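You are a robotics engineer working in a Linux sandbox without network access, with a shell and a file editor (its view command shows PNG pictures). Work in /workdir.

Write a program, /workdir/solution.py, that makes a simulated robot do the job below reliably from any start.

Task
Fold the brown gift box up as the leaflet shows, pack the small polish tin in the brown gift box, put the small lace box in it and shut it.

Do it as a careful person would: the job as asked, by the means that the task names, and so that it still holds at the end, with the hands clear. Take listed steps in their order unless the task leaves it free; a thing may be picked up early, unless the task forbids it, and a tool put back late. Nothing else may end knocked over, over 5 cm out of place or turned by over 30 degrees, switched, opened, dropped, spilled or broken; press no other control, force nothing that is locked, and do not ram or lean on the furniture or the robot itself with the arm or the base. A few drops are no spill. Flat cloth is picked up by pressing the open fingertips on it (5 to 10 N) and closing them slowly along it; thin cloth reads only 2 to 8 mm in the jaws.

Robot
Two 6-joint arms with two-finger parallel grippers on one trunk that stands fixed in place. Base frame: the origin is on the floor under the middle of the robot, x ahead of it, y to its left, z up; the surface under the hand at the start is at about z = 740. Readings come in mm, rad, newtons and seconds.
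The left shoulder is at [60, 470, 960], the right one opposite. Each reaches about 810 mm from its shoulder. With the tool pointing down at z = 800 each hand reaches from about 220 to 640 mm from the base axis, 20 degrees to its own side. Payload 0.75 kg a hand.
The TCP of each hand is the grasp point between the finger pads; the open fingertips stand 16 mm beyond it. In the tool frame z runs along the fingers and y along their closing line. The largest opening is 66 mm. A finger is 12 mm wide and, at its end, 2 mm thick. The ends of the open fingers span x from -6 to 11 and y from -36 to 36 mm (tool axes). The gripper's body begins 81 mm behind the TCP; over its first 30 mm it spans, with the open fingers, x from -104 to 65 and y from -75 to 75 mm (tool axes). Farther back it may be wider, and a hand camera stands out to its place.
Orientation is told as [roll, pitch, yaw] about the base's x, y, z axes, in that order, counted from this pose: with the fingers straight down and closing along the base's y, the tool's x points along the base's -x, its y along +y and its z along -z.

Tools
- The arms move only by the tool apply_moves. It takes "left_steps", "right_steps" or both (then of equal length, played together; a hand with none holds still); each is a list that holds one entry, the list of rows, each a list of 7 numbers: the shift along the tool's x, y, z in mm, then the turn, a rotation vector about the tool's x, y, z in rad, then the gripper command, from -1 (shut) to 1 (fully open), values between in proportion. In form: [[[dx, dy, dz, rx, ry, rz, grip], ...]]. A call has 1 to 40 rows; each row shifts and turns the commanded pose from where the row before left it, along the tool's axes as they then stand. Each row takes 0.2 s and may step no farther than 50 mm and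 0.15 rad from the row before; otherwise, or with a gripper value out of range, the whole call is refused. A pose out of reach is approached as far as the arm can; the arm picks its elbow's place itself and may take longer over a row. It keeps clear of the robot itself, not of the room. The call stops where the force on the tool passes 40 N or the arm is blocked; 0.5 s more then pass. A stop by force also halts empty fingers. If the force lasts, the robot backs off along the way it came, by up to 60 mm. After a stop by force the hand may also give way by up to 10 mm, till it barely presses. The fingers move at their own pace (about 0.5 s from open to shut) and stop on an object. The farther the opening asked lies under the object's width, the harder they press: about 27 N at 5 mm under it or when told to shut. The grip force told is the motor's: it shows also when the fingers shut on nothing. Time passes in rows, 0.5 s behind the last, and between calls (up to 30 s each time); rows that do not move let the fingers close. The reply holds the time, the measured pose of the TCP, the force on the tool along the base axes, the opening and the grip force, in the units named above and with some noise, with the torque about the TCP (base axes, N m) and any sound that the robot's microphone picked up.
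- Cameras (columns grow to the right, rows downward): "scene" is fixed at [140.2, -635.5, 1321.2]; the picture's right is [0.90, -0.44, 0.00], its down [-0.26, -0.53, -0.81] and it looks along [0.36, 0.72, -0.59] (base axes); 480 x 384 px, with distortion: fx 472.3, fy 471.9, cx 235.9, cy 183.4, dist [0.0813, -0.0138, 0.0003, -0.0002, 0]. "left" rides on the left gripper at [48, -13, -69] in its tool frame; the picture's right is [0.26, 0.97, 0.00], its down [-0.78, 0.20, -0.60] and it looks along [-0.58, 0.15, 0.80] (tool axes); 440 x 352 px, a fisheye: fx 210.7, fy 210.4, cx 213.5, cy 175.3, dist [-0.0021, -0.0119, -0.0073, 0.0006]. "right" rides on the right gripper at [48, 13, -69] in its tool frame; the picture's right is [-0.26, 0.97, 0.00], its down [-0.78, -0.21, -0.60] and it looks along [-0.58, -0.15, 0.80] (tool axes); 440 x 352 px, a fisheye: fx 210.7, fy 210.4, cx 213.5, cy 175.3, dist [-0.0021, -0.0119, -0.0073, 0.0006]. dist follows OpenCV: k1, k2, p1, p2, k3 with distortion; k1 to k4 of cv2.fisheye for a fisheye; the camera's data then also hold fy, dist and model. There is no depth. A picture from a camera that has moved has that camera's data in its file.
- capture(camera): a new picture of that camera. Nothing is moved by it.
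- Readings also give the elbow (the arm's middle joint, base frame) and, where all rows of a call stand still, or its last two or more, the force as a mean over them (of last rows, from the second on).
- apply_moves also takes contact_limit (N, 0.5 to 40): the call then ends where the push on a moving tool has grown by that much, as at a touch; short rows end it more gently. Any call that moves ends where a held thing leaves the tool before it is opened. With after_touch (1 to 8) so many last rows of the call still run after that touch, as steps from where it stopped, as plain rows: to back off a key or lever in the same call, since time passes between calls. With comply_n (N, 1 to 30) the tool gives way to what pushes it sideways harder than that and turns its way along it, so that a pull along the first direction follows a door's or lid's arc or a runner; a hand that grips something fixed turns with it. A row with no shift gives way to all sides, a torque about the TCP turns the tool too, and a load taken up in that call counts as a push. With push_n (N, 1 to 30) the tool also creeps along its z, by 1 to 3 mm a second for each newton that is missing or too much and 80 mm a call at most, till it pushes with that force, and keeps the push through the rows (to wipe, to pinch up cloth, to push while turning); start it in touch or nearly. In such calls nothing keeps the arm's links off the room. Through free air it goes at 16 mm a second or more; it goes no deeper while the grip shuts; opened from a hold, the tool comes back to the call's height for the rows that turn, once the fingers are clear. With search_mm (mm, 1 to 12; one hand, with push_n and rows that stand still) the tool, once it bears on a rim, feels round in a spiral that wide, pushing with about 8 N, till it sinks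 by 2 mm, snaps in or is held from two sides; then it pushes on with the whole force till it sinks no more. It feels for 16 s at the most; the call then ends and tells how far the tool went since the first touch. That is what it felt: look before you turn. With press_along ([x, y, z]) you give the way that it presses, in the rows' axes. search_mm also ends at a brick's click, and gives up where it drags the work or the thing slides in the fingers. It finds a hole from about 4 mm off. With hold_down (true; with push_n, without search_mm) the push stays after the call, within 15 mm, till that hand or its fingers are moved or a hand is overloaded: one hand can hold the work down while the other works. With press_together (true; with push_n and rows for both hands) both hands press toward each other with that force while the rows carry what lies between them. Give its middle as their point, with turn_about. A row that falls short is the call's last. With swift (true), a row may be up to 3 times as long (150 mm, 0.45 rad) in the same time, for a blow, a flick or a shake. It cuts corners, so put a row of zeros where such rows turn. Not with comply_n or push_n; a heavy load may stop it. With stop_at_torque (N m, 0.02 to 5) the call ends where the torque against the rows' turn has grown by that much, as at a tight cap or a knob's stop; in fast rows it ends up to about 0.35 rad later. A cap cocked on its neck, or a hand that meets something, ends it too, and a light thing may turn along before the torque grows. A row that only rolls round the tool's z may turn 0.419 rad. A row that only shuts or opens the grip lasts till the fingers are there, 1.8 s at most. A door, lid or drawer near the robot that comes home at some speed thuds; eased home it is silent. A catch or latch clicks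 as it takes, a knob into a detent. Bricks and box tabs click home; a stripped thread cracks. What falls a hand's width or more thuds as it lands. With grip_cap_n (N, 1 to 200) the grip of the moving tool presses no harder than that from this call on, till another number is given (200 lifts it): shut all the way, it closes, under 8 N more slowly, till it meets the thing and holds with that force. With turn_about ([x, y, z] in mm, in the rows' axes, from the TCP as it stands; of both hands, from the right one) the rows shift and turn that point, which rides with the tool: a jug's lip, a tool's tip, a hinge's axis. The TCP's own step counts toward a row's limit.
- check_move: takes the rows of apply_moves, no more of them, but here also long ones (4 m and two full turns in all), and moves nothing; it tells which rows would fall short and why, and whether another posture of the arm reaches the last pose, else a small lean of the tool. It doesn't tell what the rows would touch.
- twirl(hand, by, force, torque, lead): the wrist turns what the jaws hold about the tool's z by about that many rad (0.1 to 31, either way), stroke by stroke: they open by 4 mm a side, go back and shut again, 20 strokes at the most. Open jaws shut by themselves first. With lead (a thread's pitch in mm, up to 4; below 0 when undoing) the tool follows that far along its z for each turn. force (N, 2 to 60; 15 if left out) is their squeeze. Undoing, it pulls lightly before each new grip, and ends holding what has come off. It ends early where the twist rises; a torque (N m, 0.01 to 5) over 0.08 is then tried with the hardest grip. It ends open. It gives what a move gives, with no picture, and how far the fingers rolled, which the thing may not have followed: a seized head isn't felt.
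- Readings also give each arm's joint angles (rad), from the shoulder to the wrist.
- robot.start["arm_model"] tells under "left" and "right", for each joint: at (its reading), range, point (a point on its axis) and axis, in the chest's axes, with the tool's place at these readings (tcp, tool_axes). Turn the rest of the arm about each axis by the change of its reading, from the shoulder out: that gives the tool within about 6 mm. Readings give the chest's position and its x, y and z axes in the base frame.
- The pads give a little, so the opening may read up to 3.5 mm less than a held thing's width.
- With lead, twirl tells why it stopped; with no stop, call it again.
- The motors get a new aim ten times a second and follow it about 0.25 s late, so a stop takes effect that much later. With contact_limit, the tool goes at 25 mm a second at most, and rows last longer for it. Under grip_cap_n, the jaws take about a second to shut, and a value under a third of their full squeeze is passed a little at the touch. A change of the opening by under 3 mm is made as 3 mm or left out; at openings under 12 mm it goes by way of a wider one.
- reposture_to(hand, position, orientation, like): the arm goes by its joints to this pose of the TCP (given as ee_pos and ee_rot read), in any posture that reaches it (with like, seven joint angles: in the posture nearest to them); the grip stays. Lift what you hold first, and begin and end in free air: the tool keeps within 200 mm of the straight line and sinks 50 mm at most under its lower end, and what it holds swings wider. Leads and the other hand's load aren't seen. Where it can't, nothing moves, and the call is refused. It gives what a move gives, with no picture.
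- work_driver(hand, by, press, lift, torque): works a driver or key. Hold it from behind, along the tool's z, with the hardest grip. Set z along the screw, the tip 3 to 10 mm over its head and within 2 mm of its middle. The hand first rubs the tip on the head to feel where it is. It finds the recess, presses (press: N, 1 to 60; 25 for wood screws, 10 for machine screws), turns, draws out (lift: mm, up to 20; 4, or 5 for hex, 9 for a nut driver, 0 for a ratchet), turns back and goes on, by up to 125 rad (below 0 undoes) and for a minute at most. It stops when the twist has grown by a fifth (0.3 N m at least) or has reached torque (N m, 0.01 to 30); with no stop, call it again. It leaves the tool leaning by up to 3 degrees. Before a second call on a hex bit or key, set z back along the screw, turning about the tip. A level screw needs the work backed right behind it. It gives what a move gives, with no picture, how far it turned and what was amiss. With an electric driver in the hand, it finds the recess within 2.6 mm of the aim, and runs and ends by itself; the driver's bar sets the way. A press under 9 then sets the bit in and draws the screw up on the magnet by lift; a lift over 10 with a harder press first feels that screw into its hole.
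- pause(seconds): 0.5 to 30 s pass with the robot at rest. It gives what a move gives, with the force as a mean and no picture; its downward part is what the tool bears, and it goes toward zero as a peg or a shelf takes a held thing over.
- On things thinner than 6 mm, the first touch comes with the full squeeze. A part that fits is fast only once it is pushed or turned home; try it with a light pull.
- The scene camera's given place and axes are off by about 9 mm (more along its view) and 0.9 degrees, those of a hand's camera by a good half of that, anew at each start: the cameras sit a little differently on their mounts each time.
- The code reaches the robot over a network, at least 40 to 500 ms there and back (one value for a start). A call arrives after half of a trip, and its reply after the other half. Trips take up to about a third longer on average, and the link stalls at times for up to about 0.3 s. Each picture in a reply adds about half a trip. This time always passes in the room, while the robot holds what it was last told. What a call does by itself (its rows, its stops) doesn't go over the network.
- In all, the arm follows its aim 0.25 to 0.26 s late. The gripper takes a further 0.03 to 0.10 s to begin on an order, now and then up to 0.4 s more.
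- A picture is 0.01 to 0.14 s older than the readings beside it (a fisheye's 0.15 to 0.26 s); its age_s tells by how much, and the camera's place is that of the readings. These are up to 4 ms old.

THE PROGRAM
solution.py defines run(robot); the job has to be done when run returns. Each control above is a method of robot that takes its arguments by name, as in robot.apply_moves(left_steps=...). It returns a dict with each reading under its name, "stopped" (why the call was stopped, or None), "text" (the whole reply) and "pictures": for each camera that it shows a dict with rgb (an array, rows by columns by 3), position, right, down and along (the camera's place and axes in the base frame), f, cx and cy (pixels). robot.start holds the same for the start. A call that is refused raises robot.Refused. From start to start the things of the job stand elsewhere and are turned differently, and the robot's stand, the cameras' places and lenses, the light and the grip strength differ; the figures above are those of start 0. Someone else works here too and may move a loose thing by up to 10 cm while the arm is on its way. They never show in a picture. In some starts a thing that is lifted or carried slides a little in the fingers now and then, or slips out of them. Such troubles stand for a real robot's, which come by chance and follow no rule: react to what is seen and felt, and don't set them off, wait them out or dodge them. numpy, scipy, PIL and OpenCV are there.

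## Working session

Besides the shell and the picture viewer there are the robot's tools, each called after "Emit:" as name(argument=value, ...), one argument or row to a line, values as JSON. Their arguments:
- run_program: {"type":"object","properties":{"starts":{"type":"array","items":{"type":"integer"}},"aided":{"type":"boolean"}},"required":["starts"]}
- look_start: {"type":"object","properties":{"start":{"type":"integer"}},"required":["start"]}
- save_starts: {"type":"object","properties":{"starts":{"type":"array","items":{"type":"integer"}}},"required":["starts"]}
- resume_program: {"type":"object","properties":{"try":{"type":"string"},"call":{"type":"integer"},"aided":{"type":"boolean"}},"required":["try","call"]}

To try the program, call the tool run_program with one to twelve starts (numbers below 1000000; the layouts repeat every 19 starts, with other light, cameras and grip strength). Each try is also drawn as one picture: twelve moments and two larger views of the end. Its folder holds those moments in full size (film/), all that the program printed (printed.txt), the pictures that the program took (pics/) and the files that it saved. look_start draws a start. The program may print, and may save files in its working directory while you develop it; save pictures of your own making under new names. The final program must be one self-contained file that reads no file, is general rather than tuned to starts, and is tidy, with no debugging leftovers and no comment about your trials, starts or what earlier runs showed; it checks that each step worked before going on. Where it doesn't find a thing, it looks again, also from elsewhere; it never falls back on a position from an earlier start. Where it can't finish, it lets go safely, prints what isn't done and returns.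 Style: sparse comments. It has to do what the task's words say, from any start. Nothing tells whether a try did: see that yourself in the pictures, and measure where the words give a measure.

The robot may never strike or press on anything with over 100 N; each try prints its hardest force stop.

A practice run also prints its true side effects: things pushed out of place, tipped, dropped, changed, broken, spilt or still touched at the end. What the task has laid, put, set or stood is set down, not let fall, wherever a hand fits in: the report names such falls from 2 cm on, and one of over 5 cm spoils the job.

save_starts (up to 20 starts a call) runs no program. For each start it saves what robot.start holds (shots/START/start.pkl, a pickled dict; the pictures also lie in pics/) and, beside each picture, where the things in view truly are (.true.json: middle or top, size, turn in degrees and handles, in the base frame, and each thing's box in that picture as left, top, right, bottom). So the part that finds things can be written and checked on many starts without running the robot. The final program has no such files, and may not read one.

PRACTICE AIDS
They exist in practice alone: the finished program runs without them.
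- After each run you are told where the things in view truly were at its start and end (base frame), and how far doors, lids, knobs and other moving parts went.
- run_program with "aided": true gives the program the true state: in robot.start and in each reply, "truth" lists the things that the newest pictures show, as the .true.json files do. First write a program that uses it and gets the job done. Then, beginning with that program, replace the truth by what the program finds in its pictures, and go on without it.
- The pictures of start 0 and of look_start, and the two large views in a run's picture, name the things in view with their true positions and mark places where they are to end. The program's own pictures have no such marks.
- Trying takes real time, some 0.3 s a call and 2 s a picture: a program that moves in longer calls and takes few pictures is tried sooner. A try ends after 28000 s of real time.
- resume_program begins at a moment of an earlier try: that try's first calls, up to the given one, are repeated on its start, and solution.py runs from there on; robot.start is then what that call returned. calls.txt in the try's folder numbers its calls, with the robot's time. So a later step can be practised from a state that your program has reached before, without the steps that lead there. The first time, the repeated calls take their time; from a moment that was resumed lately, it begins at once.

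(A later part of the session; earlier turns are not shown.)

```bash
cd /workdir && sed -n 250,460p src/e_fold.py
```

```text
        self.move({hand: way[3:]}, 10)
        self.note('top')  # dev
        self.pause(12)
        back = [w for w, t in zip(way[2:], plan['angles']) if t > 84][::-1]
        self.move({hand: back + [to(width=24)]}, 10, rest=2)
        self.rise(hand)
        self.rise(OTHER[hand])

    def plan_roll(self, hand, place):
        """The inner finger carries the inner wall over and down, till both pinch the double wall."""
        axes = self.box.axes()
        inward = axes[:, 1]
        c = grid((24, 16), range(-48, 49, 8), (-90, 90), (place,))
        wall, bent = self.box['front wall'], max(self.box['wall top'] + self.box['inner wall'], 4)
        knots = np.array([(wall - 14, bent), (86, bent), (86, 80), (90, 130), (90, 156)] if bent < 40 else
                         [(wall - 10, bent - 10), (min(wall + 15, 86), min(bent + 25, 130)), (88, 135), (90, 156)], float)
        stages = np.concatenate([np.linspace(a, b, int(norm(b - a) / 14) + 1, False) for a, b in zip(knots, knots[1:])] + [knots[-1:]])
        ways, Rs, widths, pushes = [], [], [], []
        for wall, over in stages:
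            box = self.box.but({'front wall': wall, 'wall top': over * .6, 'inner wall': over * .4})
            R, t = box.frames()['inner wall']
            tool = axes @ aim(90, (c[:, 0] + 4) * np.interp(over, (100, 160), (1, 0)) - 4, c[:, 1], c[:, 2])
            finger = tool[:, :, 1] * np.sign(tool[:, :, 1] @ inward)[:, None]
            tip = R @ [0, -121.3 - np.interp(over, (110, 160), (36, 38)), 0] + t + c[:, 3:] * axes[:, 0]
            tip -= R[:, 2] * standoff(tool, finger, -R[:, 2], 10)[:, None]
            behind = (tip - box.on('front wall', [0, -114.7, -CARD / 2])) @ inward + np.interp(over, (60, 100, 150), (25, 14, 8))
            widths.append(np.clip(behind / (finger @ inward), 30, WIDE))
            ways.append(tip - finger * widths[-1][:, None] / 2)
            Rs.append(tool)
            pushes.append(R[:, 2] * np.interp(over, (5, 15, 40, 100), (1, 4, 4, 1.5)))
        ways = np.stack([ways[0] + 50 * UP - 30 * inward, ways[0] + 20 * pushes[0] / -norm(pushes[0])] + ways, 1)
        Rs, widths = np.stack(Rs[:1] * 2 + Rs, 1), np.stack(widths[:1] * 2 + widths, 1)
        liking = (24 - c[:, 0]) / 8 + (c[:, 1] / 40) ** 2 + (c[:, 3] == 0)
        blocks = self.box.blocks(family('front wall') + ['left front ear', 'right front ear'])
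        i, cost = self.choose(hand, ways, Rs, widths, liking, blocks)
        swept = self.arm[hand].balls(ways[i, ::2], Rs[i, ::2], widths[i, ::2])
        spots = [(x, y) for x in (place * .6, 0, -25, 25) for y in (10, 25, 40)]
        *hold, more = self.plan_press(OTHER[hand], spots, self.box.blocks(['base']), swept)
        more += self.plan_seat(OTHER[hand], swept[-1])[2]
        way = [to(*w) for w in zip(ways[i], Rs[i], widths[i], [np.zeros(3)] * 2 + pushes)]
        return dict(way=way, down=2 + np.argmax(stages[:, 1] > 100), hold=hold, cost=cost + more)

    def plan_seat(self, hand, balls):
        """A press on the wall's top, with the fingertips lying across it."""
        box = self.box.but({**ROLLED, 'wall top': 70, 'inner wall': 110})
        c = grid((0, 180, 30, 150), (10, 20, 30, 38), (0, 10, -10), (90, -90, 60, -60, 120, -120), (50, -50, 62, -62, 72, -72))
        Rs = box.axes() @ aim(*c[:, :4].T)
        p = box.at(np.c_[c[:, 4], 0 * c[:, 4] - 61, 53 + 5 * abs(Rs[:, 2, 0])])
        liking = c[:, 1] / 40 + abs(c[:, 2]) / 15 + abs(Rs[:, :, 0] @ box.axes()[:, 0]) * 1.5 + (c[:, 0] % 180 > 0)
        blocks = box.blocks(family('front wall') + ['left front ear', 'right front ear'])
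        i, cost = self.choose(hand, np.stack([p, p + 50 * UP, hover(p, Rs)], 1), Rs, 0., liking, blocks, balls)
        return p[i], Rs[i], cost

    def roll(self, hand, plan):
        """Rolls the inner wall over the ears and presses its tabs into the floor."""
        other, arm, way = OTHER[hand], self.arm[hand], plan['way']
        self.press(other, *plan['hold'], force=18)
        self.travel(hand, *way[0][:3], self.box.blocks())
        self.move({hand: way[1]}, 12, exact=True)
        over, down = way[2:plan['down']], way[plan['down']:]
        self.move({hand: over, other: [to(force=-18 * UP - push * [1, 1, 0]) for *_, push in over]}, 5)
        self.note('over')  # dev
        self.move({hand: down + [to(force=np.zeros(3))]}, 2.5)
        self.note('down')  # dev
        self.grip(hand, 0, 5)
        self.note('pinched', arm.opening)  # dev
        p, R = arm.goal()
        for rocked in (4, 8, 12, 16):
            if arm.opening > 11:
                self.move({hand: to(p, from_vec(self.box.axes()[:, 0] * rad(rocked)) @ R)}, 2, rest=1)
        self.move({hand: to(p, from_vec(self.box.axes()[:, 0] * rad(4)) @ R)}, 3)
        self.note('level', arm.opening)  # dev
        if not 4 < arm.opening < 12:
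            raise Trouble('the double wall is not between the fingers')
        self.rise(other)
        p, R = arm.tip()
        inward = R[:, 1] * np.sign(R[:, 1] @ self.box.axes()[:, 1])
        centre = p + inward * 63.3 - self.box.axes()[:, 0] * (self.box.axes()[:, 0] @ (p - self.box.at([0, 0, 0])))
        self.box = self.box.but({'x': centre[0], 'y': centre[1], 'yaw': deg(np.arctan2(-inward[0], inward[1])) % 360, **ROLLED})
        self.press(other, *self.plan_seat(other, self.balls_of(hand))[:2], 12, exact=True)
        self.grip(hand, 0, 5, grip_cap_n=3)
        self.move({other: to(force=-23 * UP)}, 5, rest=3)
        self.grip(hand, 30, 4, grip_cap_n=200)
        self.note('seated')  # dev
        self.rise(other)
        self.home(other)
        self.rise(hand)

    def plan_back(self, hand):
        """The shut fingers wedge under the lid and on to the back wall, which they push upright."""
        c = grid((0, 15, -15), (0, 6), range(-32, 33, 8), (0, 90, -90))
        end = self.box.on('lid', [0, LID_CREASE + length_of('lid'), 0])
        end = self.box.axes().T @ (end - self.box.at([0, 0, 0]))
        low = max(end[2] - 27, 6)
        stages = [(end[1] + 25, low + 60, 45, 0), (end[1] + 14, low, 45, 0), (end[1] - 14, low, 45, 0), (end[1] - 22, max(low, 42), 56, 0),
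                  (150, 50, 58, 0), (120, 46, 58, 1), (98, 40, 56, 2), (82, 34, 54, 3), (75, 32, 52, 3.5), (68, 32, 50, 4)]
        Rs = np.stack([self.box.axes() @ aim(-90 + c[:, 0], tilt - c[:, 1], c[:, 2], c[:, 3]) for _, _, tilt, _ in stages], 1)
        way = self.box.at([(0, y, z) for y, z, *_ in stages])
        liking = abs(c[:, 0]) / 20 + c[:, 1] / 6 + abs(c[:, 2]) / 40
        i, cost = self.choose(hand, np.tile(way, (len(c), 1, 1)), Rs, 0., liking, [])
        blocks = self.box.blocks(family('back wall') + ['base']) + self.box.but({'back wall': 70, 'lid': 20}).blocks(['base'])
        spots = [(x, y) for y in (-15, 0) for x in (0, 25, -25)]
        *hold, more = self.plan_press(OTHER[hand], spots, blocks, self.arm[hand].balls(way[-2:], Rs[i, -2:], 0.))
        way = [to(p, R, None, -push * self.box.axes()[:, 1]) for p, R, (*_, push) in zip(way, Rs[i], stages)]
        return dict(way=way, hold=hold, wedged=hand, cost=cost + more)

    def raise_back(self, hand, plan):
        way = plan['way']
        self.press(OTHER[hand], *plan['hold'], force=18)
        self.travel(hand, *way[0][:2], 0., self.box.blocks())
        self.move({hand: way[1]}, 12, exact=True)
        for waypoint in way[2:]:
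            self.move({hand: waypoint}, 6)
        self.note('top')  # dev
        self.pause(8)
        self.move({hand: [way[-3], way[-4][:3] + (np.zeros(3),), way[-6]]}, 6)
        self.rise(OTHER[hand])

    def closing(self, slope, flap=None):
        """The box while its lid, at this angle from the table, is being shut."""
        wall = np.interp(slope, (self.box['back wall'] + self.box['lid'], 130), (self.box['back wall'], 90))
        return self.box.but({'rock': 0, 'back wall': wall, 'lid': slope - wall, 'lid flap': flap or self.box['lid flap']})

    def plan_shut(self, hand):
        """One hand lies astride the lid's crease; the other is a stop, and then tucks the flap in."""
        axes = self.box.axes()
        begin = self.box['back wall'] + self.box['lid'] - 10
        slopes = np.r_[np.linspace(begin, 151, 8), 157, 163, 170]
        c = grid((0,), range(-24, 25, 8), (90, -90))
        ways, Rs, widths = [], [], []
        for slope in slopes:
            box = self.closing(slope)
            upper = box.on('lid', [0, LID_CREASE + 57, -CARD / 2 - 1.5])
            lower = self.closing(max(slope, 153)).on('back wall', [0, 102, -CARD / 2 - 2])
            across = axes.T @ (self.closing(max(slope, 153)).on('lid', [0, LID_CREASE + 57, -CARD / 2 - 1.5]) - lower)
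            tool = axes @ aim(-90, np.interp(slope, (80, 153), (22, 0)) + deg(np.arctan2(across[2], -across[1])), c[:, 1], c[:, 2])
            finger = tool[:, :, 1] * np.sign(tool[:, 2:, 1])
            widths.append(norm(across))
            ways.append(upper - finger * widths[-1] / 2 - tool[:, :, 2] * 5 * abs(np.sin(rad(c[:, 1:2]))))
            Rs.append(tool)
        ways = np.stack([ways[0] + 40 * UP + 50 * axes[:, 1]] + ways, 1)
        Rs, widths = np.stack(Rs[:1] + Rs, 1), widths[:1] + widths
        i, cost = self.choose(hand, ways, Rs, widths, abs(c[:, 1]) / 12, self.box.blocks(family('back wall') + ['base']))
        swept = self.arm[hand].balls(ways[i, -4:], Rs[i, -4:], widths[-4:])

        tucks = [(147, t, 31) for t in np.linspace(self.box['lid flap'] - 25, 118, 5)] + [(154, 118, 29), (161, 116, 22), (168, 105, 13)]
        tuck = [self.closing(slope, flap).on('lid flap', [0, 237.3 + lever, -CARD / 2 - 3.5]) for slope, flap, lever in tucks]
        stop = self.box.at([(0, -110, 100), (0, -86, 24), (0, -74, 24), (0, -100, 40), (0, -115, 130)])
        way = np.r_[stop, tuck, self.box.at([(0, -85, 85), (0, -70, 102), (0, -36, 92), (0, -36, SHUT_HEIGHT + 3)])]
        s = grid((90,), (36, 44, 52), range(-16, 17, 8), (0, 180))
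        tools = axes @ aim(*s.T)
        liking = abs(s[:, 2]) / 10 + abs(s[:, 1] - 48) / 15
        k, more = self.choose(OTHER[hand], np.tile(way, (len(s), 1, 1)), tools, 30., liking, [], swept)
        return dict(way=[to(*w) for w in zip(ways[i], Rs[i], widths)], front=[to(p, tools[k], 30.) for p in way],
                    wedged=OTHER[hand], cost=cost + more)

    def shut(self, hand, plan):
        other, way, front = OTHER[hand], plan['way'], plan['front']
        self.travel(other, *front[0][:3], self.box.blocks())
        self.move({other: front[1:3]}, 8)
        self.travel(hand, *way[0][:3], self.box.blocks())
        self.move({hand: way[1]}, 10, exact=True)
        self.move({hand: way[2:6]}, 6)
        self.move({hand: way[6:9]}, 6, rest=1)
        self.note('half')  # dev
        self.move({other: front[3:6]}, 10, exact=True)
        ahead = self.box.axes()[:, 1]
        for waypoint, push in zip(front[6:10], (.5, 2, 3, 3.5)):
            self.move({other: waypoint[:3] + (push * ahead,), hand: to(force=-.7 * push * ahead)}, 4, rest=1)
        self.note('tucked')  # dev
        for a, b in zip(way[9:], front[10:13]):
            self.move({hand: a[:3] + (-2.5 * ahead - 3 * UP,), other: b}, 4, rest=1)
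            self.note('down')  # dev
        if not self.bear_down(hand, 4):
            raise Trouble('the lid does not go down')
        self.move({other: front[13][:3] + (np.zeros(3),), hand: to(force=self.arm[hand].force * UP)}, 6)
        self.note('out')  # dev
        self.move({other: front[14:16]}, 8)
        self.move({other: front[16]}, 3, rest=2)
        self.note('front')  # dev
        self.bear_down(other, 2)
        self.rise(hand)
        self.rise(other)

    def bear_down(self, hand, within):
        """Presses harder, step by step, till the hand has come down to its goal."""
        arm = self.arm[hand]
        for _ in range(4):
            if arm.tip()[0][2] - arm.goal()[0][2] < within:
                return True
            self.move({hand: to(force=arm.force - 2.5 * UP)}, rest=2)
            self.note('bear')  # dev
        return arm.tip()[0][2] - arm.goal()[0][2] < 2 * within

    def plan_latch(self, hand):
        """A press on the front of a lid that is tucked in but stands ajar."""
        p, R, cost = self.plan_press(hand, [(0, -36)], self.box.blocks(['lid']), self.balls_of(OTHER[hand]), SHUT_HEIGHT)
        return dict(p=p, R=R, cost=cost)

    def latch(self, hand, plan):
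        self.press(hand, plan['p'], plan['R'], 0, 45)
        self.bear_down(hand, 2)
        self.rise(hand)
```

```bash
cd /workdir && cat src/f_pack.py src/g_job.py
```

```text
# The width that the jaws take, their squeeze, and the distance of its place from the box's middle.
WARES = {'tin': (54, 12, -40), 'lace box': (42, 6, 36)}
GRIP_HEIGHT, CARRY_HEIGHT = 5, 70


def lifted(p):
    return p * [1, 1, 0] + (TABLE + CARRY_HEIGHT) * UP


class Packer(Folder):
    def packed(self, name):
        """Whether the thing lies on the box's floor, clear of where the lid's wings and flap go."""
        place, S = self.things[name]
        rim = SHAPES[name][0] @ S.T
        local = (place + np.r_[rim, -rim] - self.box.at([0, 8, 0])) @ self.box.axes()
        return (abs(local[:, :2]) < (77, 48)).all()

    def berth(self, x, spin, tilt):
        """The tips' place and the tool's axes for setting a thing down in the box."""
        return self.box.at(np.stack([x, 0 * x + 3, 0 * x + CARD + GRIP_HEIGHT], -1)), self.box.axes() @ aim(spin, tilt)

    def plan_pack(self, hand, name):
        """The jaws come from above, and close along the box's short side when they get there."""
        place, S = self.things[name]
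        width, _, x = WARES[name]
        taken = [self.box.axes()[:, 0] @ (self.things[k][0] - self.box.at([0, 0, 0])) for k in self.things if k != name and self.packed(k)]
        c = grid(range(0, 360, 20 if name == 'tin' else 180), [-abs(x) * np.sign(taken[0])] if taken else (x, -x), (0, 180), (0, -8, 8, -16, 16))
        start, grips = np.tile(place + GRIP_HEIGHT * UP, (len(c), 1)), S @ aim(c[:, 0], c[:, 3])
        end, drops = self.berth(*c[:, 1:].T)
        ways = np.stack([start + 90 * UP, start, lifted(start), lifted(end), end, end + 110 * UP], 1)
        Rs = np.stack([grips] * 3 + [drops] * 3, 1)
        twist = abs(np.diff(self.arm[hand].solve(ways, Rs)[0][:, 2:4, 5]))[:, 0]
        liking = abs(c[:, 3]) / 4 + np.where(twist < 2.6, twist / 2, np.inf) + (c[:, 1] != x) * .3
        i, cost = self.choose(hand, ways, Rs, [WIDE] * 2 + [width + 6] * 4, liking, self.box.blocks(['base']), without=name)
        return dict(name=name, start=start[i], R=grips[i], berth=c[i, 1:], cost=cost)

    def spot(self, hand, name, near, reach):
        """Where one picture from close above shows the thing."""
        place, S, (score,) = find_thing([self.view(hand)], name, near, reach, self.box.blocks(['base']), self.rims)
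        self.note('spot', name, place, round(score, 2))  # dev
        if score < .6:
            self.things[name] = near, S
            raise Trouble(f'the {name} is not where it was')
        self.things[name] = self.grounded(place), S

    def holds(self, hand, name):
        return -5 < self.arm[hand].opening - WARES[name][0] < 3

    def set_down(self, hand, name, p):
        self.move({hand: to(p + 12 * UP)}, 6)
        self.move({hand: to(p - UP)}, 2, rest=2)
        self.note('set down', self.arm[hand].opening)  # dev
        self.grip(hand, WARES[name][0] + 8, 4, grip_cap_n=200)
        self.move({hand: [to(p + 50 * UP), to(p + 110 * UP, None, WIDE)]}, 8, rest=2)

    def pack(self, hand, plan):
        name, arm = plan['name'], self.arm[hand]
        for _ in range(4):
            place, R = self.things[name][0], plan['R']
            self.travel(hand, plan['start'] + 90 * UP, R, WIDE, self.box.blocks(), rest=2)
            self.spot(hand, name, place, 119)
            plan = self.plan_pack(hand, name)
            if norm(self.things[name][0] - place) < 15 and norm(to_vec(plan['R'].T @ R)) < .5:
                break
        else:
            raise Trouble(f'the {name} does not stay put')
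        start, R = plan['start'], plan['R']
        self.move({hand: to(start + 28 * UP, R)}, 12, exact=True)
        self.move({hand: to(start)}, 4, rest=1)
        self.grip(hand, 0, 8, grip_cap_n=WARES[name][1])
        self.note('gripped', arm.opening)  # dev
        if not self.holds(hand, name):
            raise Trouble(f'the {name} is not in the jaws')
        try:
            end, turned = self.berth(*plan['berth'])
            self.move({hand: [to(lifted(start)), to(lifted(end), turned)]}, 10, rest=2)
            self.glance(hand)
            end, turned = self.berth(*plan['berth'])
            self.move({hand: to(lifted(end), turned)}, 10, exact=True)
            if not self.holds(hand, name):
                raise Trouble(f'the {name} has slipped')
            self.set_down(hand, name, end)
        except Trouble:
            self.pause(1)
            if self.holds(hand, name):
                self.move({hand: [to(lifted(arm.goal()[0])), to(lifted(start), R)]}, 8)
                self.set_down(hand, name, start)
            else:
                self.things[name] = self.grounded(arm.tip()[0]), np.eye(3)
            raise
        self.spot(hand, name, self.grounded(end), 35)


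# Places (x, y, yaw) of the box where the two arms have most room for each stage.
FOR_SIDES, FOR_FRONT, FOR_FLAP, FOR_LID = (425, -20, 135), (420, 20, 197), (400, 90, 195), (415, 60, 145)


class Job(Packer):
    def room_for(self, box):
        """How far the box, standing there, keeps from other things and its weight from the table's edges."""
        if inside(self.rims, box.at([0, 0, 0])) < 70 or inside(self.rims, box.at([0, LID_CREASE, 0])) < 20:
            return -np.inf
        Rs, ts = stacked(box)
        points = np.einsum('nij,nj->ni', Rs[OWNER[::3]], SPOT[::3]) + ts[OWNER[::3]]
        return distance_to([b for b in self.fixtures() if distance_to([box.blocks()[0]], b[1]) > 25], points).min()

    def routes(self, goal):
        """The ways to slide the box to the goal that touch nothing, turning it early, evenly or late."""
        start, t = self.box, np.linspace(0, 1, 6)
        swing, least = deg(wrap(rad(goal['yaw'] - start['yaw']))), min(10, self.room_for(start) - 2)
        for along, about in ((t, t), (t * (2 - t), t * t), (t * t, t * (2 - t))):
            route = [start.but({'x': start['x'] + a * (goal['x'] - start['x']), 'y': start['y'] + a * (goal['y'] - start['y']),
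                                'yaw': start['yaw'] + b * swing}) for a, b in zip(along, about)]
            if all(self.room_for(box) >= least for box in route[1:]):
                yield route

    def plan_at(self, box, planner, options):
        here, self.box = self.box, box
        try:
            return self.cheapest(planner, *options)
        finally:
            self.box = here

    def bring(self, place, planner, options, anew):
        """Slides the box to as near the place as lets the step be planned, unless it is there already."""
        def off(x, y, yaw):
            return norm([x - place[0], y - place[1], 2.5 * deg(wrap(rad(yaw - place[2])))])

        here = off(self.box['x'], self.box['y'], self.box['yaw'])
        goals = sorted(place + grid(range(-20, 81, 10), range(-90, 61, 15), range(-24, 25, 6)), key=lambda goal: off(*goal))
        tried = []
        for goal in goals:
            if here < off(*goal) + (25 if anew else 45):
                here = np.inf
                with contextlib.suppress(Blocked):
                    return self.cheapest(planner, *options)
            box = self.box.but(dict(zip(('x', 'y', 'yaw'), goal)))
            if self.room_for(box) < 14 or any(norm((goal - t) * (1, 1, 2.5)) < 20 for t in tried):
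                continue
            tried.append(goal)
            with contextlib.suppress(Blocked):
                self.plan_at(box, planner, options)
                hand, plan = self.cheapest(self.plan_shift, list(itertools.islice(self.routes(box), 1)))
                self.note('shift', hand, goal, round(plan['cost'], 1))  # dev
                self.act(self.shift, hand, plan, {**plan['bends'], **{k: box[k] for k in ('x', 'y', 'yaw')}})
                return self.cheapest(planner, *options)
            if len(tried) > 25:
                break
        raise Blocked('there is no place on the table where the arms could do it')

    def act(self, action, hand, plan, after):
        """Does an action and looks at the outcome; after holds what it ought to change."""
        before, smooth = self.box, True
        try:
            action(hand, plan)
        except Trouble as why:
            print(f'{action.__name__}: {why}')
            self.note('TROUBLE', str(why)[:110])  # dev
            self.retreat(hand, plan.get('wedged'))
            smooth = False
        self.box = self.box.but({**{k: before[k] for k in ('rock', *CREASES)}, **after})
        self.home(hand, OTHER[hand])
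        self.look({k: (-70 if 'ear' in k else 0, 130) for k in after if k in CREASES}, [before] * bool(after))
        return smooth

    def step(self, what, done, planner, action, after, place=None, options=()):
        self.mark(what)  # dev
        for attempt in range(4):
            if done(self.box):
                return
            if place:
                hand, plan = self.bring(place, planner, options, attempt > 0 or place != self.place)
                self.place = place
            else:
                hand, plan = self.cheapest(planner, *options)
            self.note(what, hand, round(plan['cost'], 1))  # dev
            self.act(action, hand, plan, after)
        if not done(self.box):
            raise Trouble(f'{what} did not work')

    def fold(self, name, place, top, dwell, least, after):
        self.step(f'folding the {name}', lambda box: box[name] > least, lambda hand: self.plan_crease(hand, name, top, dwell),
                  self.crease, after, place)

    def plan(self):
        def ear(name, place):
            side = PANELS[name][0]
            self.step(f'folding the {name}', lambda box: box[name] > 78, self.plan_ear, self.fold_ear,
                      {name: 90, side: self.box[side]}, place, [[name]])

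        def side(which):
            self.fold(which + ' side', FOR_SIDES, 165, 28, 84, {which + ' side': 91, which + ' front ear': -25, which + ' back ear': -25})

        def wing(which, place):
            self.fold(which + ' lid wing', place, 160, 8, 89, {which + ' lid wing': 98})

        yield lambda: self.step('raising the lid', lambda box: box['lid'] > 12, self.plan_lift, self.lift_lid, {'lid': 16})
        yield lambda: side('left')
        yield lambda: side('right')
        yield lambda: ear('right front ear', FOR_SIDES)
        yield lambda: ear('left back ear', FOR_SIDES)
        yield lambda: ear('left front ear', FOR_FRONT)
        yield lambda: ear('right back ear', FOR_FRONT)
        yield lambda: self.fold('front wall', FOR_FRONT, 92, 2, 33, {'front wall': 44, 'wall top': 8, 'inner wall': 3})
        yield lambda: self.step('rolling the inner wall over', lambda box: box['front wall'] > 80 and box['wall top'] + box['inner wall'] > 165,
                                self.plan_roll, self.roll, ROLLED, FOR_FRONT, [(40, -40, 0)])
        yield lambda: wing('right', FOR_FLAP)
        yield lambda: self.fold('lid flap', FOR_FLAP, 104, 0, 30, {'lid flap': 48})
        yield lambda: wing('left', FOR_LID)
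        yield lambda: self.step('raising the back wall', lambda box: box['back wall'] > 35, self.plan_back, self.raise_back,
                                {'back wall': 46, 'lid': 23}, FOR_LID)
        yield lambda: self.stow('tin')
        yield lambda: self.stow('lace box')
        yield self.close

    def close(self):
        def slope(box):
            return box['back wall'] + box['lid']

        after = {'back wall': 88, 'lid': 92, 'lid flap': 86}
        for _ in range(2):
            self.step('shutting the box', lambda box: slope(box) > 150, self.plan_shut, self.shut, after, FOR_LID)
            self.step('pressing the lid home', lambda box: not 150 < slope(box) < 176, self.plan_latch, self.latch, after)
            if slope(self.box) > 150:
                return
        raise Trouble('the lid does not stay shut')

    def stow(self, name):
        self.mark(name)  # dev
        for attempt in range(6):
            try:
                hand, plan = self.cheapest(self.plan_pack, [name])
            except Blocked:
                if self.packed(name):
                    return
                raise
            self.note(name, hand, round(plan['cost'], 1))  # dev
            if self.act(self.pack, hand, plan, {}) and self.packed(name):
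                return
            self.locate(name, self.things.pop(name)[0])
        if not self.packed(name):
            raise Trouble(f'packing the {name} did not work')


def run(robot):
    job = Job(robot)
    try:
        job.get_bearings()
        for step in job.plan():
            step()
        print('The box is folded, packed and shut.')
    except (Trouble, robot.Refused) as why:
        print('Not finished:', why)
        with contextlib.suppress(Trouble, robot.Refused):
            job.retreat('left')
```

```bash
cd /workdir && sed -n '/== folding the lid flap/,$p' runs/057_start6/log.txt | cut -c1-230
```

```text
== folding the lid flap call 306 t=0 cpu=108
306 folding the lid flap right 1.1 | 
314 held Le[ 2 -2  4] | lid=13 lf=11 lfe=93
318 top Le[ 3 -8  0] Re[ 1  7 -5] | y=98 rock=8 lf=62
325 fit 2 () 0.78 3074 883.0 | #67 d(-3 -1 -0.3) wt:97/88 iw:84/91 lfe:94/90 | x=393 y=92 yaw=198 rock=-0 lid=15 lf=29 lfe=90
331 fit 4 () 0.80 6092 1789.0 | #69 d(-3 -1 -0.3) wt:96/88 iw:84/91 lfe:94/90 | 
== folding the left lid wing call 331 t=1103 cpu=115
331 shift left [415.  60. 145.] 0.0 Le[4 1 1] Re[ 2  2 -3] | 
340 fit 2 () 0.79 3225 832.0 | #71 d(-4 -1 -0.4) wt:96/88 iw:84/91 | x=413 y=60 yaw=145 lfe=94
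340 folding the left lid wing right 2.7 Le[1 3 2] Re[ 0  3 -3] | 
348 held Le[6 3 1] | x=407 y=68 z=6 rock=17 roll=6 lid=14 llw=10
354 top Le[ 9  3 -1] | x=411 y=65 yaw=143 z=1 rock=11 roll=0 llw=161
362 fit 2 () 0.78 3392 781.0 | #73 d(-4 -0 -0.4) wt:97/88 iw:83/91 | rock=-0 lid=16 llw=100
== raising the back wall call 362 t=0 cpu=118
362 raising the back wall right 2.0 Re[-3  3 -7] | 
377 top Le[  7 -12  -2] Re[-3 -9 17] | x=416 y=81 bw=82 lid=23 lf=31 lfe=90
384 fit 2 () 0.82 2174 561.0 | #75 d(-4 -0 -0.4) wt:96/88 iw:83/91 | y=78 bw=43 lid=26 lf=28 lfe=95
== tin call 384 t=0 cpu=122
384 tin left 1.7 | 
386 spot tin [392.5 284.  740. ] 0.9 | #76 true [395. 284. 749.] yaw -99.0
391 gripped 0.0 Le[ 5 -1 -2] Re[-2 -3 -1] | 
391 TROUBLE the tin is not in the jaws Le[ 5 -1 -2] Re[-2 -3 -1] | 
400 fit 2 () 0.80 1778 447.0 | #78 d(-5 -1 -0.4) wt:96/88 iw:83/91 | lfe=95
400 locate tin [392.5 284.  740. ] [0.0] Re[-3  7 -1] | #78 true [453. 228. 749.] yaw -100.0
402 locate tin [450.5 230.  740. ] [0.75] Le[2 3 0] Re[-3  6  0] | #79 true [453. 228. 749.] yaw -100.0
404 locate tin [450.5 228.  740. ] [0.74, 0.89] Re[-3  6  0] | #80 true [453. 228. 749.] yaw -100.0
404 tin left 1.6 Re[-3  6  0] | 
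406 spot tin [450.5 228.  740. ] 0.88 Re[-3  5  0] | #81 true [453. 228. 749.] yaw -100.0
411 gripped 52.2 Re[-2  5  0] | 
413 fit 1 () 0.77 2019 502.0 | #82 d(-4 -0 -0.5) wt:96/88 iw:83/91 rfe:94/90 lfe:94/90 | rfe=90
418 set down 52.2 Re[-2  5 -1] | 
421 spot tin [377.2 101.1 742.8] 0.92 Le[-3 -1  2] Re[-2  5 -1] | #83 true [380. 100. 752.] yaw -115.0
425 fit 2 () 0.79 1813 436.0 | #85 d(-4 -1 -0.5) wt:96/88 iw:83/91 rfe:93/90 | lfe=94
== lace box call 425 t=0 cpu=125
425 lace box left 2.3 Re[-3  5 -1] | 
427 spot lace box [550.5 216.  740. ] 0.94 Re[-3  5 -2] | #86 true [555. 215. 749.] yaw -98.0
432 gripped 41.2 Le[ 3  2 -6] Re[-2  5 -2] | 
434 fit 1 () 0.53 1497 191.0 | #87 d(-9 5 -0.2) wt:96/88 iw:83/91 lfe:94/90 | 
434 fit 1 (120, 36) 0.48 1382 151.0 | #87 d(7 -6 -0.3) wt:96/88 iw:82/91 lfe:95/90 | 
438 set down 41.2 Le[ 4 -1 -3] Re[-3  5 -2] | 
441 spot lace box [430.3  63.8 742.8] 0.94 Le[-3 -1  6] Re[-3  5 -3] | #88 true [435.  64. 752.] yaw -35.0
445 fit 2 () 0.75 1783 379.0 | #90 d(-4 -1 -0.5) wt:97/88 iw:83/91 | lfe=94
== shutting the box call 445 t=0 cpu=127
445 shutting the box right 2.5 Le[ 3 -1 -2] Re[-3  6 -2] | 
453 half Le[ 2 -1  3] | bw=91 lid=60 lfe=90
460 tucked Le[ 1 -5  1] | lid=75
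461 down Le[-2  1  3] Re[ 0  2 -4] | y=77 bw=86 lid=82 rbe=89 lbe=89
462 down Le[-2  5  4] Re[ 0  2 -5] | lid=85
463 down Le[1 9 4] Re[-1  2 -4] | 
464 out Re[ 0  2 -5] | lid=84
466 front Le[-5  1  6] Re[ 1  3 -6] | lid=87 lf=19
467 bear Le[-3  2  3] Re[ 1  3 -6] | lid=89 lf=3
468 bear Le[-2  2  3] Re[ 1  3 -6] | lf=-3
469 bear Le[-2  2  1] Re[ 2  3 -7] | lf=-21
475 fit 2 () 0.43 2257 106.0 | #92 d(21 17 0.4) wt:97/88 iw:83/91 bw:84/52 lid:116/55 lf:86/-0 | x=421 y=65 yaw=131 bw=52 lid=55 lf=-0 lfe=94
475 fit 2 (120, 36) 0.75 2053 452.0 | #92 d(-5 -1 -0.6) wt:97/88 iw:84/91 lbe:93/89 | 
481 fit 4 () 0.74 3805 799.0 | #94 d(-5 -0 -0.0) wt:97/88 iw:83/91 lf:4/-0 lbe:93/89 | 
481 shift left [415.  60. 145.] 0.7 Le[ 2  0 -4] Re[-2  7 -1] | 
490 fit 2 () 0.74 2068 436.0 | #96 d(-4 -1 -0.6) wt:97/88 iw:83/91 rs:95/91 | y=58 yaw=145
490 shutting the box right 2.5 Le[ 2  1 -3] Re[0 8 0] | 
498 half | bw=87 lid=64 lfe=90 lbe=92
505 tucked Le[-2 -2  3] | x=420 y=60 lid=78 lbe=89
506 down Le[-2  8  3] Re[ 0  1 -4] | x=417 lid=82
507 down Le[-1 11  4] Re[-1  2 -5] | lid=85
508 down Le[-1 11  3] Re[-2  2 -5] | lid=88
509 out Re[ 0  3 -5] | 
511 front Le[-4  1  4] Re[ 1  3 -6] | x=420 lid=91
512 bear Le[-4  1  2] Re[ 1  3 -6] | lf=-17
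518 fit 2 () 0.44 1691 -29.0 | #98 d(-27 3 12.4) wt:97/88 iw:83/91 bw:98/52 lid:62/56 lf:66/2 | x=428 y=43 yaw=125 bw=52 lid=56 lf=2 lfe=95
518 fit 2 (120, 36) 0.78 2031 447.0 | #98 d(-5 -1 -0.6) wt:97/88 iw:83/91 | 
524 fit 4 () 0.75 3618 764.0 | #100 d(-4 -1 -0.6) wt:96/88 iw:83/91 | 
524 shift left [415.  60. 145.] 1.3 Re[-1  8 -2] | 
533 fit 2 () 0.75 2084 465.0 | #102 d(-4 -1 -0.5) wt:97/87 iw:83/92 | x=418 y=60 yaw=145
533 shutting the box right 2.5 | 
539 half Le[-3 -4  4] Re[ 1 -1  6] | x=420 y=63 bw=83 lid=62 ls=92 lfe=90 lbe=109 llw=101
546 tucked Le[4 9 0] | bw=86 lid=78 lbe=89
547 down Le[-2 11  6] Re[ 0  2 -5] | lid=81
548 down Le[-5 13 12] Re[ 0  2 -5] | 
549 down Le[-6 15 17] | 
550 out | lf=4
552 front Le[-9  9 22] | 
553 bear Le[-6 12 20] | 
554 bear Le[-6 12 20] | 
555 bear Le[-5 12 19] | 
556 bear Le[-5 13 19] | 
562 fit 2 () 0.24 2091 -54.0 | #104 d(15 44 -47.2) z:-0/118 rock:-0/-15 roll:-0/56 wt:97/87 iw:83/92 bw:94/46 lid:28/46 lf:1/10 rs:93/98 ls:87/92 lfe:94/90 | x=378 y=-2 yaw=190 z=118 rock=-15 roll=56 bw=46 lid=46 lf=10 rs=98 rbe=8
562 fit 2 (120, 36) 0.35 1997 0.0 | #104 d(11 14 -70.6) z:-0/114 rock:-0/-15 roll:-0/58 wt:97/87 iw:83/92 bw:79/46 lf:86/10 rs:93/98 ls:87/92 lfe:94/90 | x=376 y=-5 z=114 roll=58
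568 fit 4 () 0.23 2953 -149.0 | #106 d(34 105 -12.7) wt:97/87 iw:83/92 bw:88/48 lid:82/52 lf:27/4 ls:88/92 | x=395 y=-47 yaw=166 z=0 rock=-0 roll=0 lid=52 lf=4 rs=91 lfe=94
568 fit 4 (160, 60) 0.46 5072 277.0 | #106 d(-4 -1 -0.4) wt:106/87 iw:87/92 lf:28/4 rlw:100/96 ls:86/92 llw:88/99 | 
Traceback (most recent call last):
  File "/tmp/all.py", line 1704, in close
    self.step('shutting the box', lambda box: slope(box) > 150, self.plan_shut, self.shut, after, FOR_LID)
    ~~~~~~~~~^^^^^^^^^^^^^^^^^^^^^^^^^^^^^^^^^^^^^^^^^^^^^^^^^^^^^^^^^^^^^^^^^^^^^^^^^^^^^^^^^^^^^^^^^^^^^
  File "/tmp/all.py", line 1659, in step
    self.act(action, hand, plan, after)
    ~~~~~~~~^^^^^^^^^^^^^^^^^^^^^^^^^^^
  File "/tmp/all.py", line 1645, in act
    self.look({k: (-70 if 'ear' in k else 0, 130) for k in after if k in CREASES}, [before] * bool(after))
    ~~~~~~~~~^^^^^^^^^^^^^^^^^^^^^^^^^^^^^^^^^^^^^^^^^^^^^^^^^^^^^^^^^^^^^^^^^^^^^^^^^^^^^^^^^^^^^^^^^^^^^
  File "/tmp/all.py", line 1017, in look
    raise Trouble('the box is not to be made out')
dev.Trouble: the box is not to be made out
```

```bash
cd /workdir && sed -n '/== folding the front wall/,$p' runs/057_start9/log.txt | cut -c1-330
```

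```text
== folding the front wall call 223 t=0 cpu=85
223 folding the front wall left 1.3 | 
227 fit 1 () 0.68 1256 222.0 | #57 d(-0 1 -0.7) lid:8/12 | rock=11 lid=12 lfe=92 lbe=88
236 held Le[-4  4  1] | rock=0 fw=23 wt=8 iw=7 lid=15 lfe=89
239 top Le[-1  4  3] | fw=87
247 fit 2 () 0.74 2928 590.0 | #59 d(0 -1 -0.4) iw:-5/1 | fw=47 wt=1 iw=1 lbe=85
== rolling the inner wall over call 247 t=0 cpu=90
247 rolling the inner wall over left 2.8 Le[2 3 4] | 
254 over Le[1 3 2] | fw=91 wt=70 iw=13 lfe=92 lbe=88
255 TROUBLE stopped in row 25 (left hand): the held thing left the tool; the commanded pose is now the measured one | wt=97 iw=41 rs=90 ls=90 lfe=90
264 fit 2 () 0.68 2874 596.0 | #61 d(1 -0 -0.5) fw:42/52 wt:97/55 iw:81/20 | x=421 y=8 fw=52 wt=55 iw=20 lbe=85
270 fit 4 () 0.68 5827 1155.0 | #63 d(1 -0 -0.6) fw:41/52 wt:102/55 iw:65/20 | 
270 rolling the inner wall over right 7.6 | 
275 TROUBLE the arm fell short Le[ 6 -3  0] | x=419 y=12 fw=46 lbe=88 right hand out of reach, approached as far as the arm can: row 1 (row 1: the arm would meet the other arm; short by 19.0 mm and 0.035 rad)
285 fit 2 () 0.73 2814 638.0 | #65 d(0 -0 -0.5) fw:40/47 wt:71/55 iw:57/20 |  right hand out of reach, approached as far as the arm can: row 1 (row 1: the arm would meet the other arm; short by 37.0 mm and 0.052 rad) right hand out of reach, approached as far as the arm can: row 1 (row 1: the arm would meet the other arm; short 
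291 fit 4 () 0.70 5641 1284.0 | #67 d(1 -1 -0.6) fw:38/47 wt:92/55 iw:31/20 | 
291 shift right [400.  20. 197.] 0.0 | 
300 fit 2 () 0.74 2786 701.0 | #69 d(0 -0 -0.3) fw:38/47 wt:92/55 iw:31/20 | x=402 y=21
300 rolling the inner wall over left 5.9 | 
Traceback (most recent call last):
  File "/tmp/all.py", line 1338, in roll
    self.move({hand: over, other: [to(force=-18 * UP - push * [1, 1, 0]) for *_, push in over]}, 5)
    ~~~~~~~~~^^^^^^^^^^^^^^^^^^^^^^^^^^^^^^^^^^^^^^^^^^^^^^^^^^^^^^^^^^^^^^^^^^^^^^^^^^^^^^^^^^^^^^
  File "/tmp/all.py", line 347, in move
    reply = self.send({h: way + way[-1:] * rest for h, way in dense.items()}, **options)
  File "/workdir/dev.py", line 51, in send
    r=Top.send(s,rows,**k)
  File "/tmp/all.py", line 322, in send
    return reply
           ^^^^^
UnboundLocalError: cannot access local variable 'reply' where it is not associated with a value
```

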